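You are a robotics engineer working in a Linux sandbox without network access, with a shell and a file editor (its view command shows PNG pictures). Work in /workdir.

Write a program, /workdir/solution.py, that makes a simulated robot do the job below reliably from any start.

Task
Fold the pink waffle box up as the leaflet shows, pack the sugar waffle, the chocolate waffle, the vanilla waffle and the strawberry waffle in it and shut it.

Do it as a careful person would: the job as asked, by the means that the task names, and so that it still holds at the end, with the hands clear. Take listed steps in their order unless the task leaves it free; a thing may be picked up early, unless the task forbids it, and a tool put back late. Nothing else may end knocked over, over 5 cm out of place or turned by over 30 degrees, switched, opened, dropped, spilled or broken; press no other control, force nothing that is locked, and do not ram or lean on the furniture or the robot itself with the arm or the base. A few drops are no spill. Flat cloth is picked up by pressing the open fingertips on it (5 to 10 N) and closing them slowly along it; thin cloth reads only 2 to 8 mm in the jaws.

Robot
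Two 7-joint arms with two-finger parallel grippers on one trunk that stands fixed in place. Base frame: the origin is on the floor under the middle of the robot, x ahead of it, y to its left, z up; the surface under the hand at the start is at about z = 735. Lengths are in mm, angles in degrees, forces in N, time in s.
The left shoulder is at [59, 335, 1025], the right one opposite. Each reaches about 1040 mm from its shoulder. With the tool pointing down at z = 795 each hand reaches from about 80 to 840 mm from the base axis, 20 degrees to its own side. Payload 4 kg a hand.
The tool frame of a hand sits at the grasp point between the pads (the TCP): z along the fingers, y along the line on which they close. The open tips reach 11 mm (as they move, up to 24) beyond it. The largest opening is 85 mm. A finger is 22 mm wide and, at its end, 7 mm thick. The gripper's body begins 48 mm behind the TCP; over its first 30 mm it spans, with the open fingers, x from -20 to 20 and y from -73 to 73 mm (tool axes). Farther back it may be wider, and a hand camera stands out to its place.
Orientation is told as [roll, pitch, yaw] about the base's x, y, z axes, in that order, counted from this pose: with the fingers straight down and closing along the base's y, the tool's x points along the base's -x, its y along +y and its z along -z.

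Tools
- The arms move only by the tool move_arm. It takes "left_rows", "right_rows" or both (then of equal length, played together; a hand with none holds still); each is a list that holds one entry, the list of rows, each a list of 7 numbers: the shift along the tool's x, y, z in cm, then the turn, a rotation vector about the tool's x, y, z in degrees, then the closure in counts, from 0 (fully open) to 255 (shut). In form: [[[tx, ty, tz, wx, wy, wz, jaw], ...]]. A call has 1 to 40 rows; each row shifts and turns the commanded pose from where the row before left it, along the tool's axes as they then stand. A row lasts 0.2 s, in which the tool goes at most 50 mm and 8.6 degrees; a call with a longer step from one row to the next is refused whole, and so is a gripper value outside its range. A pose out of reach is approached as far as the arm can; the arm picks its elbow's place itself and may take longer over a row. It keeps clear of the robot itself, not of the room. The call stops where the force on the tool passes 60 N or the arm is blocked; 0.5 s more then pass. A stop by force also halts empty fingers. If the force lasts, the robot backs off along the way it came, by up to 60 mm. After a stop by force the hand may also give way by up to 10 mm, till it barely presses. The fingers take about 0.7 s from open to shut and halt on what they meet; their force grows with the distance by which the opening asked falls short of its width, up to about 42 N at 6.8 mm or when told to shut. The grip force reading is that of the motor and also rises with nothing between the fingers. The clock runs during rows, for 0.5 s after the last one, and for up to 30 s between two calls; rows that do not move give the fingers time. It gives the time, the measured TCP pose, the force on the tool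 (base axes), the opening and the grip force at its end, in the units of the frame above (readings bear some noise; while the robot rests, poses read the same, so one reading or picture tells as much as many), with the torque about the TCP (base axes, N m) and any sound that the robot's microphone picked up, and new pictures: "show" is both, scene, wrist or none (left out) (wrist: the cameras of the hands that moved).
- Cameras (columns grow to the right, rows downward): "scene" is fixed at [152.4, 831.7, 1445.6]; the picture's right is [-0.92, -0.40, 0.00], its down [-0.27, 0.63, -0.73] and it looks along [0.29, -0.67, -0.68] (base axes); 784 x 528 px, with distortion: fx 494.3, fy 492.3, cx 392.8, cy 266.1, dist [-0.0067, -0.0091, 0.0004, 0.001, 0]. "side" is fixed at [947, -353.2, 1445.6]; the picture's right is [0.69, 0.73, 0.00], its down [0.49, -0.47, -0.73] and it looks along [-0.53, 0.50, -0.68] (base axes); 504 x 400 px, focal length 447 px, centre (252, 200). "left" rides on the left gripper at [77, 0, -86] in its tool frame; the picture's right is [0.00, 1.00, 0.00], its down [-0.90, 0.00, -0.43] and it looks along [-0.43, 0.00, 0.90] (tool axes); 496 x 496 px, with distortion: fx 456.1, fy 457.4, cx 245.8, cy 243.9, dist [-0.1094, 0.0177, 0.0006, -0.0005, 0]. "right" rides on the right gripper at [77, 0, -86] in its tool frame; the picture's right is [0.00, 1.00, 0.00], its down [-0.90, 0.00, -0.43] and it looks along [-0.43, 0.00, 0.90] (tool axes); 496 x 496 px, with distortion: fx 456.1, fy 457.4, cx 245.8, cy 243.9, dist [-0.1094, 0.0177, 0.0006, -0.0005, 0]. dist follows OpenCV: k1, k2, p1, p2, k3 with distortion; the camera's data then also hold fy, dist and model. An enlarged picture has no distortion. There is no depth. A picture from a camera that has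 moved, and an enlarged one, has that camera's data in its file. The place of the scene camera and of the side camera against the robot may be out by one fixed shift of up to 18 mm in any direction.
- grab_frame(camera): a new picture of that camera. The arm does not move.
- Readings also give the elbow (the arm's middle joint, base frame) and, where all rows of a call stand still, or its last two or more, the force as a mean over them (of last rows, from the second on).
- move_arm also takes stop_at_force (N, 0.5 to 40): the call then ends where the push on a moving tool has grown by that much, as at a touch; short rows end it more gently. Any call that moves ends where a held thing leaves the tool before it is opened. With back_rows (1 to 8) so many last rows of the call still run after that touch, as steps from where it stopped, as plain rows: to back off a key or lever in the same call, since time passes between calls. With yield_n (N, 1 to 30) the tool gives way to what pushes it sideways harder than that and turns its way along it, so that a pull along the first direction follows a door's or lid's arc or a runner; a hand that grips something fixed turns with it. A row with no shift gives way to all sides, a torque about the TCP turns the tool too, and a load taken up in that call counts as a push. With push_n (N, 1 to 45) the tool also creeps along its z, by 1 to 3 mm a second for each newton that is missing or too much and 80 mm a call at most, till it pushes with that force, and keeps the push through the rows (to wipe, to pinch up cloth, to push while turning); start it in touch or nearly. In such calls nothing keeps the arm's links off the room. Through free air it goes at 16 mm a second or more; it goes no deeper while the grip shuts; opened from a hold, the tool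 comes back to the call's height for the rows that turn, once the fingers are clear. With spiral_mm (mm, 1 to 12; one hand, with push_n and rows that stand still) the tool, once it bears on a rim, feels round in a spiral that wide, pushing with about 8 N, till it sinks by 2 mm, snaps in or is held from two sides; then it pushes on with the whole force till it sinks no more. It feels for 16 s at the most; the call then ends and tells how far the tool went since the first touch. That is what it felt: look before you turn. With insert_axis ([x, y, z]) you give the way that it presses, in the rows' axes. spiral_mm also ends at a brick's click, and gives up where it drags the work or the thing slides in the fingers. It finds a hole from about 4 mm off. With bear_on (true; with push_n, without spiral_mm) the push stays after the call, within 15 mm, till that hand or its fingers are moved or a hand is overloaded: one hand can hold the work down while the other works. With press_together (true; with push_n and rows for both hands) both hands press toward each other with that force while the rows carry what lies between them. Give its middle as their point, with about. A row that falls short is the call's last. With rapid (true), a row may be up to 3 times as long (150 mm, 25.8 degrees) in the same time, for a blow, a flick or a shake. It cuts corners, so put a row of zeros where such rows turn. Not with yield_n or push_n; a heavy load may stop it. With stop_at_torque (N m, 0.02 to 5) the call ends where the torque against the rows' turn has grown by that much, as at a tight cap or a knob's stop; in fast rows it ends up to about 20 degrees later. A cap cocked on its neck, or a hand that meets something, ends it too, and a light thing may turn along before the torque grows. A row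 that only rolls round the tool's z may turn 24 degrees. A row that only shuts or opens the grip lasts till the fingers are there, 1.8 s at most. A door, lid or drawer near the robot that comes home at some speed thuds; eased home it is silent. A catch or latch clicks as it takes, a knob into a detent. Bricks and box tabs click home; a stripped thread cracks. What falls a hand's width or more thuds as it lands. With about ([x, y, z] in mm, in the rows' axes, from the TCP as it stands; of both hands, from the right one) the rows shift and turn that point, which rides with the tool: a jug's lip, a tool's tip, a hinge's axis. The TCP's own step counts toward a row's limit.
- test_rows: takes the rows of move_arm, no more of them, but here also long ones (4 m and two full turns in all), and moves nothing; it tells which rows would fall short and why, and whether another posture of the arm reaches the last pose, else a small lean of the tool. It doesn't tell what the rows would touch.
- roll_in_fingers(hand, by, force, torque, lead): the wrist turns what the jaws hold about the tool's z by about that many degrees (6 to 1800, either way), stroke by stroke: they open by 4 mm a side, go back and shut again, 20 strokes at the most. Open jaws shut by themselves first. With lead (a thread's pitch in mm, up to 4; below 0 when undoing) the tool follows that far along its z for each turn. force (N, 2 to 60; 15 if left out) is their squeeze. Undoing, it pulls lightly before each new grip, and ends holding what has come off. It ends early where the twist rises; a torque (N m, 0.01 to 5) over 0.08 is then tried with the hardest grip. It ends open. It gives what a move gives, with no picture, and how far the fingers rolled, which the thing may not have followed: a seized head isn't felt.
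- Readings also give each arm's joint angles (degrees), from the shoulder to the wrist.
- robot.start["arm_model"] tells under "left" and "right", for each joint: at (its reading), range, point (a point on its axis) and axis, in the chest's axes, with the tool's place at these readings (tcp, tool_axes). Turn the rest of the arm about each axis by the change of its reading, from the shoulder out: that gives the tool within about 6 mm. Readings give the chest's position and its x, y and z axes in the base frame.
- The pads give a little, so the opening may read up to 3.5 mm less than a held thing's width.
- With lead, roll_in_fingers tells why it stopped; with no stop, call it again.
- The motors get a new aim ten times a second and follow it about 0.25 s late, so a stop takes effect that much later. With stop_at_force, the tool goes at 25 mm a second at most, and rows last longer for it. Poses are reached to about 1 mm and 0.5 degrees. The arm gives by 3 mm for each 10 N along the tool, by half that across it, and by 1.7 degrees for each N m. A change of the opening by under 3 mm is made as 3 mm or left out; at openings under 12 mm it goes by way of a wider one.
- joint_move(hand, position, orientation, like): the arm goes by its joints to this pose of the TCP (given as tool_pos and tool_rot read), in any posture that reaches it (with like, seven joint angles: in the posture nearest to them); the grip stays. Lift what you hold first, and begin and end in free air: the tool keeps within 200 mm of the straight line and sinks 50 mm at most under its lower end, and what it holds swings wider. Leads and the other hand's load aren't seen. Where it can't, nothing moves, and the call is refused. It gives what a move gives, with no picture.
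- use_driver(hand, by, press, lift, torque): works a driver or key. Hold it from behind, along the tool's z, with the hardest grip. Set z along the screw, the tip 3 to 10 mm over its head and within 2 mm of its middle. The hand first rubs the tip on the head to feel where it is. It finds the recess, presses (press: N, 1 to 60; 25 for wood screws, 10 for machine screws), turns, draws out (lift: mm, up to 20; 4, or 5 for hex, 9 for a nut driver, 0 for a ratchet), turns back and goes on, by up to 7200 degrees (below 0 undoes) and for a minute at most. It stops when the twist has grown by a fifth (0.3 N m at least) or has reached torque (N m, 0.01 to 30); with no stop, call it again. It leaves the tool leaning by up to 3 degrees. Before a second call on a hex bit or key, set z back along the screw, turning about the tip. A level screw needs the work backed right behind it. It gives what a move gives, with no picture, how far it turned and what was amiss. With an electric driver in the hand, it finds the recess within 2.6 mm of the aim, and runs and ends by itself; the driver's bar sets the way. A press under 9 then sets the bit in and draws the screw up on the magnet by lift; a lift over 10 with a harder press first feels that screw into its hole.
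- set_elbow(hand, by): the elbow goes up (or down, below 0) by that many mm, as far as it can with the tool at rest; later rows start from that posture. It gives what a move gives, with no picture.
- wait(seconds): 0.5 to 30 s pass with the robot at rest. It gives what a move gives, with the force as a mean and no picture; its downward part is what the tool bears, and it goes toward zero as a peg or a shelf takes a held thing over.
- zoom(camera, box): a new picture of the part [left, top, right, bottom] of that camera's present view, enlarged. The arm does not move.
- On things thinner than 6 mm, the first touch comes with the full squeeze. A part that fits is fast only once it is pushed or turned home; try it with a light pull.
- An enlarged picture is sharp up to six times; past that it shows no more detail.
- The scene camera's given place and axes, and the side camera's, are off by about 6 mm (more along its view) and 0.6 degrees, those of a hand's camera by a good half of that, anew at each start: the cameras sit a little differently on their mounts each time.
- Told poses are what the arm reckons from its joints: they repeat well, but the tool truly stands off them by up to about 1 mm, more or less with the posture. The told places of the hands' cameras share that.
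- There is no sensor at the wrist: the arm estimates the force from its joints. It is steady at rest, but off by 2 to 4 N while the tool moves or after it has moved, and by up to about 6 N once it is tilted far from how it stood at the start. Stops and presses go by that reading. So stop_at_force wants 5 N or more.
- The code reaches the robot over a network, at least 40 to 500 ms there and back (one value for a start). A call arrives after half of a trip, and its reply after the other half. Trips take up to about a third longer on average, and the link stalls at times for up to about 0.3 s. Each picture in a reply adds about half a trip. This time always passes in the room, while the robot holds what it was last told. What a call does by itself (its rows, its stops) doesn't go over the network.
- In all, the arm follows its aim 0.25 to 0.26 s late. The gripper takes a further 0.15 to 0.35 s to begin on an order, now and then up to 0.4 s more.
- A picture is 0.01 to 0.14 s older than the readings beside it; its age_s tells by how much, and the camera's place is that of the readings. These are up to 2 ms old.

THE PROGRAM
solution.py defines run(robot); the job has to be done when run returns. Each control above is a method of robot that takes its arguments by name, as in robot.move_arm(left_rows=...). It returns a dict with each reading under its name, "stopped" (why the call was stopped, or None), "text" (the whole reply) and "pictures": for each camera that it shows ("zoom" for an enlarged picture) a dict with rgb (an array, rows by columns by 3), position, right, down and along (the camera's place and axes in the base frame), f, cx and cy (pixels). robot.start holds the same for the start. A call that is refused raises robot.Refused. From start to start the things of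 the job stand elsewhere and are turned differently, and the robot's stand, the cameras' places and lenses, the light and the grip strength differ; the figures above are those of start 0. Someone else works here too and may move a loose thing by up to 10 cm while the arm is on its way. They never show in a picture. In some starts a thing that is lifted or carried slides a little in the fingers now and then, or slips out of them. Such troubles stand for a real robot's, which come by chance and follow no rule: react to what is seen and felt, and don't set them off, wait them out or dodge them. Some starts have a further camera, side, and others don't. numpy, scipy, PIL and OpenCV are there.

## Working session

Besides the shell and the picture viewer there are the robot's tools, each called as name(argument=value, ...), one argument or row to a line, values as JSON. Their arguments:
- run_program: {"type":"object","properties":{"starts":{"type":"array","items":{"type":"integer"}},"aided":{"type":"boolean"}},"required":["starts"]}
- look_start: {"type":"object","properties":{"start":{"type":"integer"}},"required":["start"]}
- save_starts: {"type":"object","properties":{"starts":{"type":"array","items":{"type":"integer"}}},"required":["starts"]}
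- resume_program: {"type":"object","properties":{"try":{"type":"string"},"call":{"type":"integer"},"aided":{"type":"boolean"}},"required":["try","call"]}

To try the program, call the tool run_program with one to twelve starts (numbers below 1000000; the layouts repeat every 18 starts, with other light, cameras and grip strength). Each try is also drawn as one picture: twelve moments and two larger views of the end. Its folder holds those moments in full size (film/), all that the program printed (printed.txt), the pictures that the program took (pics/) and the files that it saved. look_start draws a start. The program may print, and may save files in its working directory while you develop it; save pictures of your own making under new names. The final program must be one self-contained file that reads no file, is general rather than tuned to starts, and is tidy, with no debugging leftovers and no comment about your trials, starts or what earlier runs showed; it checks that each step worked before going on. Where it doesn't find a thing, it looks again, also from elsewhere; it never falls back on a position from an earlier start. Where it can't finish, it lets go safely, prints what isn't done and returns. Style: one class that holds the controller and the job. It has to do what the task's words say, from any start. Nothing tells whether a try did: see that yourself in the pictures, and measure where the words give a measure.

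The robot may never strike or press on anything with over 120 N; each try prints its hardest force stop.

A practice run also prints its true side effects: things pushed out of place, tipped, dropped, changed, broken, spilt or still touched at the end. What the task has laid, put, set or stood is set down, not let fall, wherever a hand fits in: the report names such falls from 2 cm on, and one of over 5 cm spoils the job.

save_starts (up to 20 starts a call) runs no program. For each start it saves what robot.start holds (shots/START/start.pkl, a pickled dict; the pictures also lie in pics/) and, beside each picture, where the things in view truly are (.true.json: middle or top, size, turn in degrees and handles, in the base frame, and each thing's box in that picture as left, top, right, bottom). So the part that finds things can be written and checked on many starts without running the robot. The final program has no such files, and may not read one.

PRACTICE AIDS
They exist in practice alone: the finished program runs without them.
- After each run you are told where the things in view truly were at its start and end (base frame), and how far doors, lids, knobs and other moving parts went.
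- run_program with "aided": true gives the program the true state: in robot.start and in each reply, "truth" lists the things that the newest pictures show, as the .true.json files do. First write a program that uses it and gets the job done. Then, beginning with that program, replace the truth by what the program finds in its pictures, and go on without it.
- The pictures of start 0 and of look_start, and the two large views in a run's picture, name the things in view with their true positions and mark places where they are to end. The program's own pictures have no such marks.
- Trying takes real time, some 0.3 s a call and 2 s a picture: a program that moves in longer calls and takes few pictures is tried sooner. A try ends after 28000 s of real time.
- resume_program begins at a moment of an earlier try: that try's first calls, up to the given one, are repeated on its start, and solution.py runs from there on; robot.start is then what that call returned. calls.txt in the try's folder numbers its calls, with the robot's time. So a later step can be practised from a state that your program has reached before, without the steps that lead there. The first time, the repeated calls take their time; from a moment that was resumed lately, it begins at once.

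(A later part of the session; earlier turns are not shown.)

```bash
cd /workdir; ls; ls src runs | head -80; cat build.py; cat exp.py; wc -l src/*
```

```text
build.py
exp.py
handview.py
lib.py
off.py
p.sh
pics
rect.py
runs
shots
solution.py
src
start0
view
runs:
002_start8
003_start8
004_start1
005_start1
006_start1
007_start1
008_start1
009_start1
010_start1
011_start1
012_start1
013_start1
014_start1
015_start1
015_start8
016_start1
017_start1
018_start1
019_start1
020_start1
021_start1
022_start1
023_start1
024_start1
025_start1
026_start1
027_start1
028_start1
029_start1

src:
a_head.py
b_arm.py
d_fold.py
dev.py
e_lid.py
import sys, glob, base64, pickle
# usage: build.py script.py [run_dir mark]
parts = sorted(glob.glob('src/[a-z]_*.py'))
txt = ''.join(open(p).read() for p in parts if not p.endswith('z_run.py'))
state = None
if len(sys.argv) > 2:
    raw = open(glob.glob(f'runs/{sys.argv[2]}*')[0] + f'/mark_{sys.argv[3]}.pkl', 'rb').read()
    state = base64.b64encode(raw).decode(); print('resume at call', pickle.loads(raw)['n'])
txt += open('src/dev.py').read() + f'\nSTATE = {state!r}\n' + open(sys.argv[1]).read()
open('solution.py', 'w').write(txt); compile(txt, 'solution.py', 'exec')
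def script(j):
    def hook(s, tag):
        s.peek(tag, take=False)
    Dev.hook = hook
    j.fold_lid_flaps()
    j.peek('flaps'); j.mark('flaps')
    j.raise_back()
    j.travel(LEFT, j.at(0, 330, 230), j.axes(180), height=200.0)
    j.peek('free'); j.mark('raised')
    W = {'sugar waffle': (392, -152, 135), 'chocolate waffle': (336, -204, 130), 'vanilla waffle': (470, -235, 132), 'strawberry waffle': (415, -287, 136)}
    for name, (x, y, z) in zip(W, ((46, 40, 12), (-46, 40, 12), (46, -27, 16.5), (-46, -27, 16.5))):
        w = (*W[name], 739.0)
        for attempt in range(3):
            ax = attitude(-45 + wrap(w[2] + 45, 180))
            p = j.tip_at(np.array([*w[:2], w[3] + 10]), ax, 50.0)
            j.travel(RIGHT, *p, 68.0, height=70.0)
            j.move(RIGHT, [(*p, 47.5)])
            try:
                j.travel(RIGHT, *j.tip_at(j.at(x, y, z + 15), j.axes(0), 50.0), height=70.0)
                j.shift(RIGHT, -15 * UP, step=5.0)
                break
            except Trouble:
                j.rest(1.0); j.robot.grab_frame(camera='right'); t = j.robot.truth.get(name)
                if not t: j.robot.grab_frame(camera='scene'); t = j.robot.truth.get(name)
                print('LOST', t); w = (*t['centre'][:2], t['yaw'], t['centre'][2] - 10)
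        j.move(RIGHT, [(*j.aim[RIGHT], 58.0)])
        j.shift(RIGHT, 70 * UP)
    j.peek('packed'); j.mark('packed')
    j.shut_lid()
    j.hook('shut'); j.rest(3.0); j.hook('later')
    j.shift(LEFT, 150 * UP); j.hook('up'); j.rest(15.0)
    j.peek('end', 'scene'); j.peek('end')
   69 src/a_head.py
  152 src/b_arm.py
  113 src/d_fold.py
   66 src/dev.py
   92 src/e_lid.py
  492 total
```

```bash
cd /workdir; cat src/a_head.py src/b_arm.py
```

```text
"""Folds a roll-front waffle box from its flat blank, packs four waffles in it and shuts it.

Box frame: origin on the table under the middle of the box's floor, y from the front wall to the lid,
x across, z up. Lengths are in mm, angles in degrees, forces in N.
"""
import cv2
import numpy as np
from scipy.optimize import least_squares
from scipy.spatial.transform import Rotation

LEFT, RIGHT = "left", "right"
UP = np.array([0.0, 0.0, 1.0])
TOOL_DOWN = np.diag([-1.0, 1.0, -1.0])

# The blank, measured between the middles of its creases.
CARD = 2.0
HALF_X, HALF_Y = 106.3, 85.5
WALL = 48.5
EAR_Y, EAR = 82.7, 56.0
RIM, INNER = 5.7, 45.5
LID, LID_HALF_X, WING, FLAP = 161.5, 102.0, 38.5, 40.0
LID_Y = HALF_Y + WALL

# The gripper.
FULL_OPENING = 85.0
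PAD_HALF_WIDTH, PAD_THICKNESS = 11.0, 6.5
GIVE_SIDEWAYS, GIVE_DOWN = 0.7, 0.6
MIDDLE_YAW = {LEFT: 120.0, RIGHT: -100.0}


class Trouble(Exception):
    """A step could not be done."""


def sin(angle):
    return np.sin(np.radians(angle))


def cos(angle):
    return np.cos(np.radians(angle))


def turn(axis, angle):
    """The matrix of a turn about an axis."""
    return Rotation.from_rotvec(np.radians(angle) * np.asarray(axis, float)).as_matrix()


def wrap(angle, period=360.0):
    return (angle + period / 2) % period - period / 2


def attitude(yaw, lean_x=0.0, lean_y=0.0):
    """Tool axes for fingers that point down, with the wrist leaning toward +x and +y."""
    return turn([-lean_y, lean_x, 0.0], 1.0) @ turn(UP, yaw) @ TOOL_DOWN


def attitude_of(axes):
    """The yaw and the two leans that give these tool axes."""
    back = -axes[:, 2]
    lean = np.degrees(np.arccos(np.clip(back[2], -1, 1))) * back[:2] / max(np.hypot(*back[:2]), 1e-9)
    upright = turn([lean[1], -lean[0], 0.0], 1.0) @ axes @ TOOL_DOWN
    return np.array([np.degrees(np.arctan2(upright[1, 0], upright[0, 0])), *lean])


def tip_reach(opening):
    """How far the fingertips stand beyond the TCP."""
    return 23.7 - 0.94 * (56.96 - np.sqrt(57.15 ** 2 - (opening / 2 - 4.7) ** 2))


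class WaffleBoxJob:
    """The controller of the two arms and the job that they do."""

    def __init__(self, robot):
        self.robot = robot
        self.reading = robot.start
        self.arms = robot.start["arm_model"]
        self.aim = {hand: self.pose(hand) for hand in (LEFT, RIGHT)}
        self.opening = {hand: FULL_OPENING for hand in (LEFT, RIGHT)}
        self.relief = {}
        self.table = 735.0
        self.box = np.zeros(3)

    # ---------------------------------------------------------------- arms

    def pose(self, hand):
        """The measured TCP and tool axes."""
        angles = Rotation.from_euler("xyz", self.reading[hand + "_tool_rot"], degrees=True)
        return np.array(self.reading[hand + "_tool_pos"], float), angles.as_matrix() @ TOOL_DOWN

    def force(self, hand):
        return np.array(self.reading[hand + "_wrist_force"], float)

    def joints(self, hand):
        return np.array(self.reading[hand + "_joint angles"], float)

    def kinematics(self, hand, joints):
        """The TCP, the tool axes, and each joint's point and axis at these joint angles."""
        arm = self.arms[hand]
        axes = np.array(self.reading["chest axes"], float).T
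        shift = np.array(self.reading["chest position"], float)
        points, directions = [], []
        steps = Rotation.from_rotvec(np.radians(joints - arm["at"])[:, None] * np.array(arm["axis"])).as_matrix()
        for point, axis, step in zip(arm["point"], arm["axis"], steps):
            points.append(axes @ point + shift)
            directions.append(axes @ axis)
            axes = axes @ step
            shift = points[-1] - axes @ point
        return axes @ arm["tcp"] + shift, axes @ np.array(arm["tool_axes"]).T, np.array(points), np.array(directions)

    def follow(self, hand, poses, joints=None):
        """The joint angles with which the arm would go through these poses, ignoring its limits."""
        joints = self.joints(hand) if joints is None else joints
        result = []
        for place, axes in poses:
            for _ in range(3):
                tcp, now, points, directions = self.kinematics(hand, joints)
                error = np.r_[(place - tcp) / 300, Rotation.from_matrix(axes @ now.T).as_rotvec()]
                jacobian = np.vstack([np.cross(directions, tcp - points).T / 300, directions.T])
                joints = joints + np.degrees(jacobian.T @ np.linalg.solve(jacobian @ jacobian.T + 1e-3 * np.eye(6), error))
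            result.append(joints)
        return np.array(result)

    def move(self, hand, way, step=45.0, swing=8.0, **options):
        """Goes straight through the waypoints (TCP, axes[, opening]); a repeated one waits for a row."""
        place, axes = self.aim[hand]
        rows = []
        for goal, goal_axes, *opening in way:
            self.opening[hand] = opening[0] if opening else self.opening[hand]
            jaw = int(round(255 * (1 - self.opening[hand] / FULL_OPENING)))
            rotation = Rotation.from_matrix(axes.T @ goal_axes).as_rotvec(degrees=True)
            count = int(max(1, np.ceil(np.linalg.norm(goal - place) / step), np.ceil(np.linalg.norm(rotation) / swing)))
            for i in range(count):
                shift = (axes @ turn(rotation, i / count)).T @ (goal - place) / count
                rows.append([*map(float, shift / 10), *map(float, rotation / count), jaw])
            place, axes = goal, goal_axes
        self.aim[hand] = place, axes
        for first in range(0, len(rows), 40):
            self.reading = self.robot.move_arm(**{hand + "_rows": [rows[first:first + 40]]}, **options)
            if self.reading["stopped"] or "out of reach" in self.reading["text"]:
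                self.aim[hand] = self.pose(hand)
                return False
        return True

    def shift(self, hand, by, step=45.0, **options):
        place, axes = self.aim[hand]
        return self.move(hand, [(place + by, axes)], step, **options)

    def rest(self, seconds):
        self.reading = self.robot.wait(seconds=seconds)

    def travel(self, hand, goal, goal_axes, opening=None, height=130.0):
        """Rises to this height over the table, crosses over, turning the way the wrist allows, and comes down."""
        place, axes = self.aim[hand]
        level = self.table + height + tip_reach(0.0)
        start = np.array([place[0], place[1], max(place[2], level)])
        end = np.array([goal[0], goal[1], max(goal[2], level)])
        first, last = attitude_of(axes), attitude_of(goal_axes)
        first[0], last[0] = MIDDLE_YAW[hand] + wrap(np.array([first[0], last[0]]) - MIDDLE_YAW[hand])
        count = int(max(np.linalg.norm(end - start) / 44, np.linalg.norm(last - first) / 7.8)) + 1
        way = [(start + t * (end - start), attitude(*(first + t * (last - first)))) for t in np.linspace(0, 1, count + 1)]
        opening = self.opening[hand] if opening is None else opening
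        way = [way[0]] + [(*pose, opening) for pose in way[1:] + [(goal, goal_axes)]]
        if not self.move(hand, way):
            raise Trouble(f"the {hand} hand did not get to its place")

    # ---------------------------------------------------------------- box frame

    def at(self, x, y, z):
        """A point of the box frame in the base frame."""
        return np.array([*self.box[:2], self.table]) + turn(UP, self.box[2]) @ [x, y, z]

    def axes(self, yaw, lean_x=0.0, lean_y=0.0):
        """An attitude that is told in the box frame."""
        return turn(UP, self.box[2]) @ attitude(yaw, lean_x, lean_y)

    @staticmethod
    def tip_at(point, axes, opening):
        """The TCP pose that puts the middle between the fingertips over a point, their lowest corner at its height."""
        drop = PAD_HALF_WIDTH * abs(axes[2, 0]) + (opening / 2 + PAD_THICKNESS) * abs(axes[2, 1])
        return point + drop * UP - tip_reach(opening) * axes[:, 2], axes

    def hold(self, hand, x, y, axes, push=34.0, against=(0.0, 0.0), height=70.0, level=CARD):
        """Presses the card on the table with both fingertips, till that hand is lifted off.

        The arm pushes sideways as it gives; that push is taken out, or turned against the one to come.
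        """
        self.travel(hand, *self.tip_at(self.at(x, y, level + 3), axes, FULL_OPENING), FULL_OPENING, height)
        free = self.force(hand)
        press = dict(push_n=push, bear_on=True, insert_axis=[float(v) for v in -UP @ axes])
        self.move(hand, [self.aim[hand]] * 4, **press)
        sideways = (self.force(hand) - free - turn(UP, self.box[2]) @ [*against, 0.0]) * [1, 1, 0]
        self.move(hand, [(self.aim[hand][0] + GIVE_SIDEWAYS * sideways, axes)] * 3, **press)
        self.relief[hand] = GIVE_DOWN * push * UP - GIVE_SIDEWAYS * sideways

    def lift_off(self, hand):
        """Unloads a hand that presses along the way it was loaded, so that it drags nothing, and lifts it."""
        start = self.pose(hand)[0]
        place, axes = self.aim[hand]
        eased = place + self.relief.pop(hand, 0.0)
        self.move(hand, [(eased, axes), (eased + 25.0 * UP, axes)], step=10.0)
        for _ in range(2):
            self.aim[hand] = self.pose(hand)
            if self.aim[hand][0][2] > start[2] + 12:
                break
            self.shift(hand, 25.0 * UP, step=12.5)
        self.aim[hand] = self.pose(hand)

    def drag(self, hand, goal, side=1):
        """Takes the box by a standing side wall and slides it to a new pose (x, y, yaw)."""
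        axes = self.axes(90 if hand == LEFT else -90)
        over = self.tip_at(self.at(side * (HALF_X + 4), 0, 14), axes, 0.0)
        self.travel(hand, *over, 45.0, height=70.0)
        place = over[0] + self.at(-4 * side, 0, 0) - self.at(0, 0, 0)
        self.move(hand, [(*over, 20.0), (place, axes, 0.0)] + [(place, axes)] * 4)
        origin = self.at(0, 0, 0)
        change = np.r_[goal[:2] - self.box[:2], 0.0]
        swing = wrap(goal[2] - self.box[2])
        way = [(origin + t * change + turn(UP, t * swing) @ (place - origin), turn(UP, t * swing) @ axes)
               for t in np.linspace(0, 1, 2 + int(max(np.linalg.norm(change) / 20, abs(swing) / 4)))]
        self.box = np.array(goal, float)
        self.move(hand, way + way[-1:] + [(*way[-1], 45.0)] * 4)
```

```bash
cd /workdir; cat src/d_fold.py src/e_lid.py src/dev.py
```

```text
    # ---------------------------------------------------------------- folding

    def flap_poses(self, hinge, outward, yaw, opening):
        """Gives a function for the poses of a hand that works on a flap with the sides of its two fingers.

        Its arguments: how far the fingers' near sides stand out from the crease, the height of their tips,
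        by how much the first finger is higher than the second, and by how much it is nearer to the crease.
        """
        outward = turn(UP, self.box[2]) @ [*outward, 0.0]
        along = np.cross(UP, outward)
        span = opening + PAD_THICKNESS

        def pose(out, height, higher=0.0, nearer=0.0):
            axes = turn(outward, np.degrees(higher / span)) @ turn(UP, np.degrees(nearer / span)) @ self.axes(yaw)
            point = self.at(*hinge, height) + outward * (out + PAD_HALF_WIDTH)
            return point - tip_reach(opening) * axes[:, 2], axes

        return pose, outward, along

    def catch_edge(self, hand, pose, outward, length, opening, push=9.0, height=70.0):
        """Gets the fingers' sides behind the edge of a flap that lies flat on the table.

        One finger bears on the edge and lifts it by friction; then the other, still down on the table,
        takes the edge over well above its tip. Gives the table's height, the edge's distance from the
        crease, and the rows of that handover.
        """
        lead = 5.0
        self.travel(hand, *pose(length + 10, 5.0, -0.8, lead), opening, height)
        free = self.force(hand)
        self.move(hand, [pose(length + 10, -5.0, -0.8, lead)], step=2.5, stop_at_force=6.0)
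        floor = self.pose(hand)[0][2] - pose(length + 10, 0.0, -0.8, lead)[0][2] - 0.4
        out = length + lead / 2 - push * GIVE_SIDEWAYS
        self.move(hand, [pose(length + 8, floor, -0.8, lead), pose(out, floor, -0.8, lead)], step=2.5)
        for _ in range(2):
            missing = push - (self.force(hand) - free) @ outward
            if abs(missing) < 2.0:
                break
            out -= np.clip(missing * GIVE_SIDEWAYS, -4, 4)
            self.move(hand, [pose(out, floor, -0.8, lead)], step=2.5)
        way = [pose(out - 0.4 * t, floor + 3.5 * t, -0.8 + 7 * t, lead) for t in np.linspace(0.25, 1, 4)]
        way += [pose(out - 0.4, floor + 3.5, 6.2, lead * t) for t in np.linspace(0.5, -1, 4)]
        way += [pose(out - 1.0 - 0.5 * t, floor + 3.5 + 2.5 * t, 6.2 * (1 - t), -lead) for t in np.linspace(0.33, 1, 3)]
        return floor, out - lead / 2 + push * GIVE_SIDEWAYS, way

    def fold_flap(self, hand, hinge, outward, length, angle, yaw, opening=70.0, dwell=7.0):
        """Folds a flat flap over to this angle and keeps it there till the crease has set."""
        pose, outward, _ = self.flap_poses(hinge, outward, yaw, opening)
        floor, edge, way = self.catch_edge(hand, pose, outward, length, opening)
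        overlap = 9.0
        for a in np.arange(25.0, 86.0, 6.0):
            squeeze = np.interp(a, [25, 45, 85], [6.5, 5.0, 1.0])
            way.append(pose(length * cos(a) + (edge - length) - squeeze, floor + length * sin(a) - overlap))
        radius = length - overlap - 2
        over = [pose(radius * cos(a) + (edge - length) - 1.0 * sin(a), floor + 1 + radius * sin(a) + 0.5 * cos(a))
                for a in np.linspace(92, angle, 2 + int((angle - 92) / 8))]
        self.move(hand, way + over)
        self.rest(dwell)
        self.move(hand, over[::-2] + [pose(18.0, floor + radius), pose(18.0, floor + length + 12)])

    def fold_ear(self, hand, side, end, axes, angle, dwell):
        """Swings an ear inward with one finger, while the other backs its side wall from outside."""
        def pose(a, opening, gap=0.0):
            pushing = min(1.0, a / 90.0)
            inward = 40 * sin(a) - (gap + 10.0) * (1 - pushing) - PAD_THICKNESS * (a <= 90) * pushing
            along = 40 * cos(a) + PAD_HALF_WIDTH * pushing
            middle = self.at(side * (HALF_X - inward + opening / 2), end * (EAR_Y + along), 17.0)
            return (*self.tip_at(middle, axes, opening), opening)

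        def backed(a):
            return max(40 * sin(a) + 2.0, 16.0)

        self.travel(hand, *pose(0.0, 50.0, 14.0), height=70.0)
        way = [pose(a, 50.0) for a in np.linspace(0, 105, 8)]
        way += [pose(a, backed(a) + 6 * (angle - a) / (angle - 105)) for a in np.linspace(105, angle, 5)[1:]]
        self.move(hand, way)
        self.rest(dwell)
        self.move(hand, [pose(120.0, 50.0), pose(100.0, 50.0), pose(80.0, 50.0), pose(62.0, 50.0)])

    def raise_front(self, hand):
        """Lifts the front wall, with the rim and the inner wall that hang on it, off the table and stands it up."""
        length, opening = WALL + RIM + INNER, 60.0
        pose, outward, _ = self.flap_poses((0, -HALF_Y), (0, -1), -90.0, opening)
        floor, edge, way = self.catch_edge(hand, pose, outward, length, opening, push=7.0)
        for a in np.arange(11.0, 88.0, 4.0):
            radius = np.interp(a, [10, 30], [length - 1, length - 3])
            squeeze = np.interp(a, [10, 45, 85], [5.0, 4.0, 1.0])
            overlap = np.interp(a, [10, 50, 85], [9.0, 11.0, 18.0])
            way.append(pose(radius * cos(a) + (edge - length) - squeeze, floor + radius * sin(a) - overlap))
        self.move(hand, way)
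        self.rest(2.0)
        self.move(hand, [pose(40.0, 70.0), pose(100.0, 55.0), pose(115.0, 55.0)], step=20.0)

    def roll_front(self, hand):
        """Rolls the inner wall over the ears with one finger, while the other backs the front wall, and pinches it home."""
        axes = self.axes(0, -8)

        def pose(inner, height, opening):
            return (*self.tip_at(self.at(0, inner - opening / 2, height), axes, opening), opening)

        self.move(hand, [pose(-190.0, 55.0, 40.0)])
        way = [pose(-150.0, 62.0, 40.0), pose(-118.0, 74.0, 40.0)]
        way += [pose(-83 + 38 * cos(a) - PAD_THICKNESS, 51 + 33 * sin(a), 40.0) for a in np.linspace(95, 0, 9)]
        self.move(hand, way, step=12.0)
        self.hook("flat")
        self.move(hand, [pose(-49.0, 42.0, 38.0)], step=5.0)
        self.hook("42")
        self.move(hand, [pose(-49.0, 32.0, 38.0)], step=5.0)
        self.hook("32")
        self.move(hand, [pose(-49.0, 9.0, 38.0)], step=6.0)
        self.hook("down")
        self.move(hand, [pose(-HALF_Y - CARD / 2 + opening, 9.0, opening) for opening in np.linspace(34, 4, 7)] + [pose(-80.5, 9.0, 4.0)] * 4)
        self.hook("pinched")
        self.move(hand, [pose(-68.0, 10.0, 30.0)] * 3 + [pose(-68.0, 80.0, 30.0)])

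    def fold_lid_flaps(self):
        """Creases the lid's two wings and its flap while the lid still lies on the table."""
        middle = LID_Y + 95.0
        self.hold(RIGHT, -62, middle - 10, self.axes(-90, 0, -25))
        self.fold_flap(LEFT, (LID_HALF_X, middle), (1, 0), WING, 155.0, 0.0, opening=55.0)
        self.hook("far wing")
        self.lift_off(RIGHT)
        self.travel(RIGHT, self.at(0, 40, 110), self.axes(-90, 0, -25), height=70.0)
        self.travel(LEFT, self.at(-165, middle, 90), self.axes(0), height=70.0)
        self.hold(RIGHT, 25, middle - 10, self.axes(-90, 0, -25), against=(3, 0))
        self.fold_flap(LEFT, (-LID_HALF_X, middle), (-1, 0), WING, 155.0, 0.0, opening=55.0)
        self.hook("near wing")
        self.lift_off(RIGHT)
        self.travel(LEFT, self.at(-165, 370, 90), self.axes(0), height=70.0)
        self.hold(RIGHT, 0, 195, self.axes(-90, 0, -28), against=(0, 3))
        self.fold_flap(LEFT, (0, LID_Y + LID), (0, 1), FLAP, 103.0, 270.0)
        self.hook("flap")
        self.lift_off(RIGHT)

    def raise_back(self):
        """Takes the lid by a wing, close to the back wall, and swings it upright, which creases that wall."""
        self.hold(RIGHT, -22, 5, self.axes(-90, 0, -38), push=22.0)
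        axes = self.axes(90, 0, 50)
        place = self.at(LID_HALF_X, LID_Y + 27, 14) - tip_reach(0.0) * axes[:, 2]
        hinge = self.at(0, HALF_Y, CARD / 2)

        def pose(angle, back=0.0):
            swing = turn(self.at(1, 0, 0) - self.at(0, 0, 0), angle)
            return hinge + swing @ (place - back * axes[:, 2] - hinge), swing @ axes

        self.travel(LEFT, *pose(0.0, 60.0), 30.0, height=70.0)
        self.move(LEFT, [pose(0.0), (*pose(0.0), 0.0)] + [pose(0.0)] * 4)
        self.move(LEFT, [pose(a) for a in np.linspace(5, 30, 6)])
        self.hook("30")
        self.move(LEFT, [pose(a) for a in np.linspace(35, 90, 12)])
        self.hook("90")
        self.rest(8.0)
        self.move(LEFT, [pose(a) for a in np.linspace(85, 50, 6)] + [(*pose(50.0), 30.0)] * 4 + [pose(50.0, 70.0)])
        self.lift_off(RIGHT)

    def lid_pusher(self, angle, gap=0.0):
        """The pose in which the left hand's front finger holds the lid at this angle to the table.

        Up to 90 degrees the back wall swings with the lid. Toward the end the finger comes straight down,
        and the hand's other finger passes behind the back wall, with this gap.
        """
        lean, opening = 33.0, 76.0
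        axes = self.axes(180, 0, lean)
        wall, reach = min(angle, 90.0), opening * cos(lean) - 1.0 - gap
        radius = min(140.0, reach / max(-cos(angle), 1e-6))
        contact = np.array([HALF_Y + WALL * cos(wall) + radius * cos(angle) + sin(angle),
                            CARD / 2 + WALL * sin(wall) + radius * sin(angle) - cos(angle)])
        corner = opening / 2 + PAD_THICKNESS * (angle < 180.0 - lean)
        middle = contact + corner * np.array([cos(lean), -sin(lean)])
        return self.at(0, *middle) - tip_reach(opening) * axes[:, 2], axes, opening

    def flap_pusher(self, lid, slope, radius=28.0):
        """The pose in which the right hand's fingertips hold the flap at this slope, with the lid this far open."""
        lean = 28.0
        axes = self.axes(-90, 0, -lean)
        root = np.array([HALF_Y - LID * cos(lid), CARD / 2 + WALL + LID * sin(lid)])
        contact = root - radius * np.array([cos(slope), sin(slope)]) - [1.0, 0.0]
        middle = contact - PAD_HALF_WIDTH * np.array([cos(lean), sin(lean)])
        return self.at(0, *middle) - tip_reach(FULL_OPENING) * axes[:, 2], axes

    def shut_lid(self):
        """Brings the lid over, tucks its flap in behind the front wall and presses it home."""
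        self.hold(RIGHT, 0, -HALF_Y + 1.0, self.axes(-90, 0, -28), push=12.0, level=WALL - 1)
        place, axes, opening = self.lid_pusher(22.0)
        self.travel(LEFT, place + self.at(0, 50, 0) - self.at(0, 0, 0), axes, opening, height=190.0)
        self.move(LEFT, [self.lid_pusher(a, 4.0) for a in np.arange(22.0, 123.0, 4.0)])
        self.hook("122")
        self.lift_off(RIGHT)
        self.move(RIGHT, [self.flap_pusher(24.0, 10.0, 75.0)])
        self.move(LEFT, [self.lid_pusher(a, 4.0) for a in np.arange(126.0, 157.0, 3.0)] + [self.lid_pusher(156.0)])
        self.hook("156")
        self.move(RIGHT, [self.flap_pusher(24.0, slope) for slope in np.arange(10.0, 61.0, 5.0)])
        self.hook("60")
        self.move(RIGHT, [self.flap_pusher(24.0, slope) for slope in np.arange(65.0, 91.0, 5.0)])
        self.hook("90")
        for lid, radius in ((20.0, 30.0), (16.0, 30.0), (13.0, 24.0), (10.0, 16.0)):
            self.move(RIGHT, [self.flap_pusher(lid + 2, 88.0, radius - 3)]) if lid == 20.0 else None
            self.move(LEFT, [self.lid_pusher(180.0 - lid)])
            self.move(RIGHT, [self.flap_pusher(lid, 88.0, radius)])
            self.hook(f"lid {lid}")
        self.shift(RIGHT, self.at(0, -70, 30) - self.at(0, 0, 0))
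        self.hook("alone")
        self.move(LEFT, [self.lid_pusher(a) for a in np.arange(172.0, 186.0, 2.0)], stop_at_force=12.0)
        self.hook("down")
        self.rest(6.0)
        self.shift(LEFT, self.at(0, 10, 20) - self.at(0, 0, 0), step=5.0)

# ======================================================================== development only
np.set_printoptions(precision=1, suppress=True, linewidth=220)
PIV = {'right side': (106.3, 0), 'left side': (-106.3, 0), 'back wall': (0, 85.5), 'front wall': (0, -85.5)}
class Spy:
    def __init__(s, robot, arm_model):
        s.r = robot; s.start = dict(robot.start); s.start.setdefault('arm_model', arm_model); s.Refused = robot.Refused; s.job = None; s.n = CALL0; s.truth = {}
    def __getattr__(s, name):
        f = getattr(s.r, name)
        def call(**k):
            r = f(**k); s.n += 1; j = s.job
            open('texts.txt', 'a').write(f'### {s.n} {name}\n' + r['text'] + '\n')
            if r.get('truth'): s.truth = {x['name'].replace('pink waffle box ', ''): x for x in r['truth']}
            if name in ('move_arm', 'joint_move', 'set_elbow'):
                for h in (LEFT, RIGHT):
                    if h + '_rows' in k or k.get('hand') == h:
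                        Rb = turn(UP, j.box[2]); p = np.array(r[h + '_tool_pos'])
                        R = Rotation.from_euler('xyz', r[h + '_tool_rot'], degrees=True).as_matrix() @ TOOL_DOWN
                        tip = Rb.T @ (p + tip_reach(min(85, r[h + '_width'])) * R[:, 2] - j.at(0, 0, 0))
                        print(f"#{s.n} {r['clock']:.0f}s {h[0]} tip", tip, 'lag', Rb.T @ (j.aim[h][0] - p), 'att', attitude_of(Rb.T @ R), 'F', Rb.T @ r[h + '_wrist_force'], f"w{r[h + '_width']} g{r[h + '_gripper_force']}", 'q', np.round(r[h + '_joint angles']).astype(int), (r['stopped'] or '')[:70] if 'as much as' not in (r['stopped'] or '') else 'touch')
                        LOG.append(dict(n=s.n, hand=h, rows=k.get(h + '_rows'), q=r[h + '_joint angles'], p=r[h + '_tool_pos'], rot=r[h + '_tool_rot'], F=r[h + '_wrist_force'], stopped=r['stopped'], clock=r['clock']))
            if name not in ('grab_frame', 'zoom'):
                for l in r['text'].split('\n'):
                    if l.split(':')[0] not in r and ('allow a turn' not in l or 'out of reach' in l) and 'as much as' not in l or 'out of reach' in l: print('     >', l[:500])
                extra = {a: b for a, b in r.items() if a not in s.start and a not in ('stopped', 'text', 'pictures', 'truth') and 'mean' not in a and 'reach' not in a and 'allow' not in a and 'still' not in a and 'stopped' not in a and 'so far' not in a}
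                if extra: print('     +', str(extra)[:300])
            return r
        return call
LOG = []
class Dev(WaffleBoxJob):
    def true_box(s):
        T = s.robot.truth; b = T.get('pink waffle box')
        if not b: return None
        A = [(0, 0)]; P = [b['centre'][:2]]
        for k, v in PIV.items():
            if k in T: A.append(v); P.append(T[k]['pivot'][:2])
        A = np.array(A, float); P = np.array(P, float)
        f = lambda x: np.r_[(A @ turn(UP, x[2])[:2, :2].T + x[:2] - P).ravel(), x[2] - b['yaw']]
        return least_squares(f, [*b['centre'][:2], b['yaw']]).x
    def report(s, tag=''):
        T = s.robot.truth; b = T.get('pink waffle box'); t = s.true_box()
        print(f'== {tag} #{s.robot.n} box', t, 'est-true', None if t is None else s.box - t, 'tilt', b and b['tilt'], ' '.join(f"{''.join(w[0] for w in k.split()) if ' ' in k else k}={v['now']}" for k, v in sorted(T.items()) if abs(v.get('now', 0)) > .4))
    def peek(s, tag='', cam='side', take=True):
        if cam not in CAMS: cam = 'scene'
        s.robot.grab_frame(camera=cam); s.report(tag)
        if take and s.true_box() is not None: s.box = s.true_box()
    def mark(s, name):
        st = {k: v for k, v in s.__dict__.items() if k not in ('robot', 'reading')}
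        import pickle; pickle.dump(dict(state=st, n=s.robot.n, reading={k: v for k, v in s.reading.items() if k not in ('pictures', 'truth', 'scene', 'side', 'left', 'right')}), open(f'mark_{name}.pkl', 'wb'))
        print(f'@@ MARK {name} call {s.robot.n} clock {s.reading["clock"]}')
def run(robot):
    import json, pickle, base64
    global CALL0, CAMS
    saved = pickle.loads(base64.b64decode(STATE)) if STATE else None
    CALL0 = saved['n'] if saved else 0
    CAMS = ['left', 'right', 'scene', 'side']
    spy = Spy(robot, saved and saved['state']['arms'])
    if saved: spy.start = {**saved['reading'], **spy.start}
    j = Dev(spy); spy.job = j
    if saved: j.__dict__.update(saved['state'])
    try:
        script(j)
    except Trouble as e:
        print('TROUBLE', e)
    finally:
        json.dump(LOG, open('log.json', 'w'))
```

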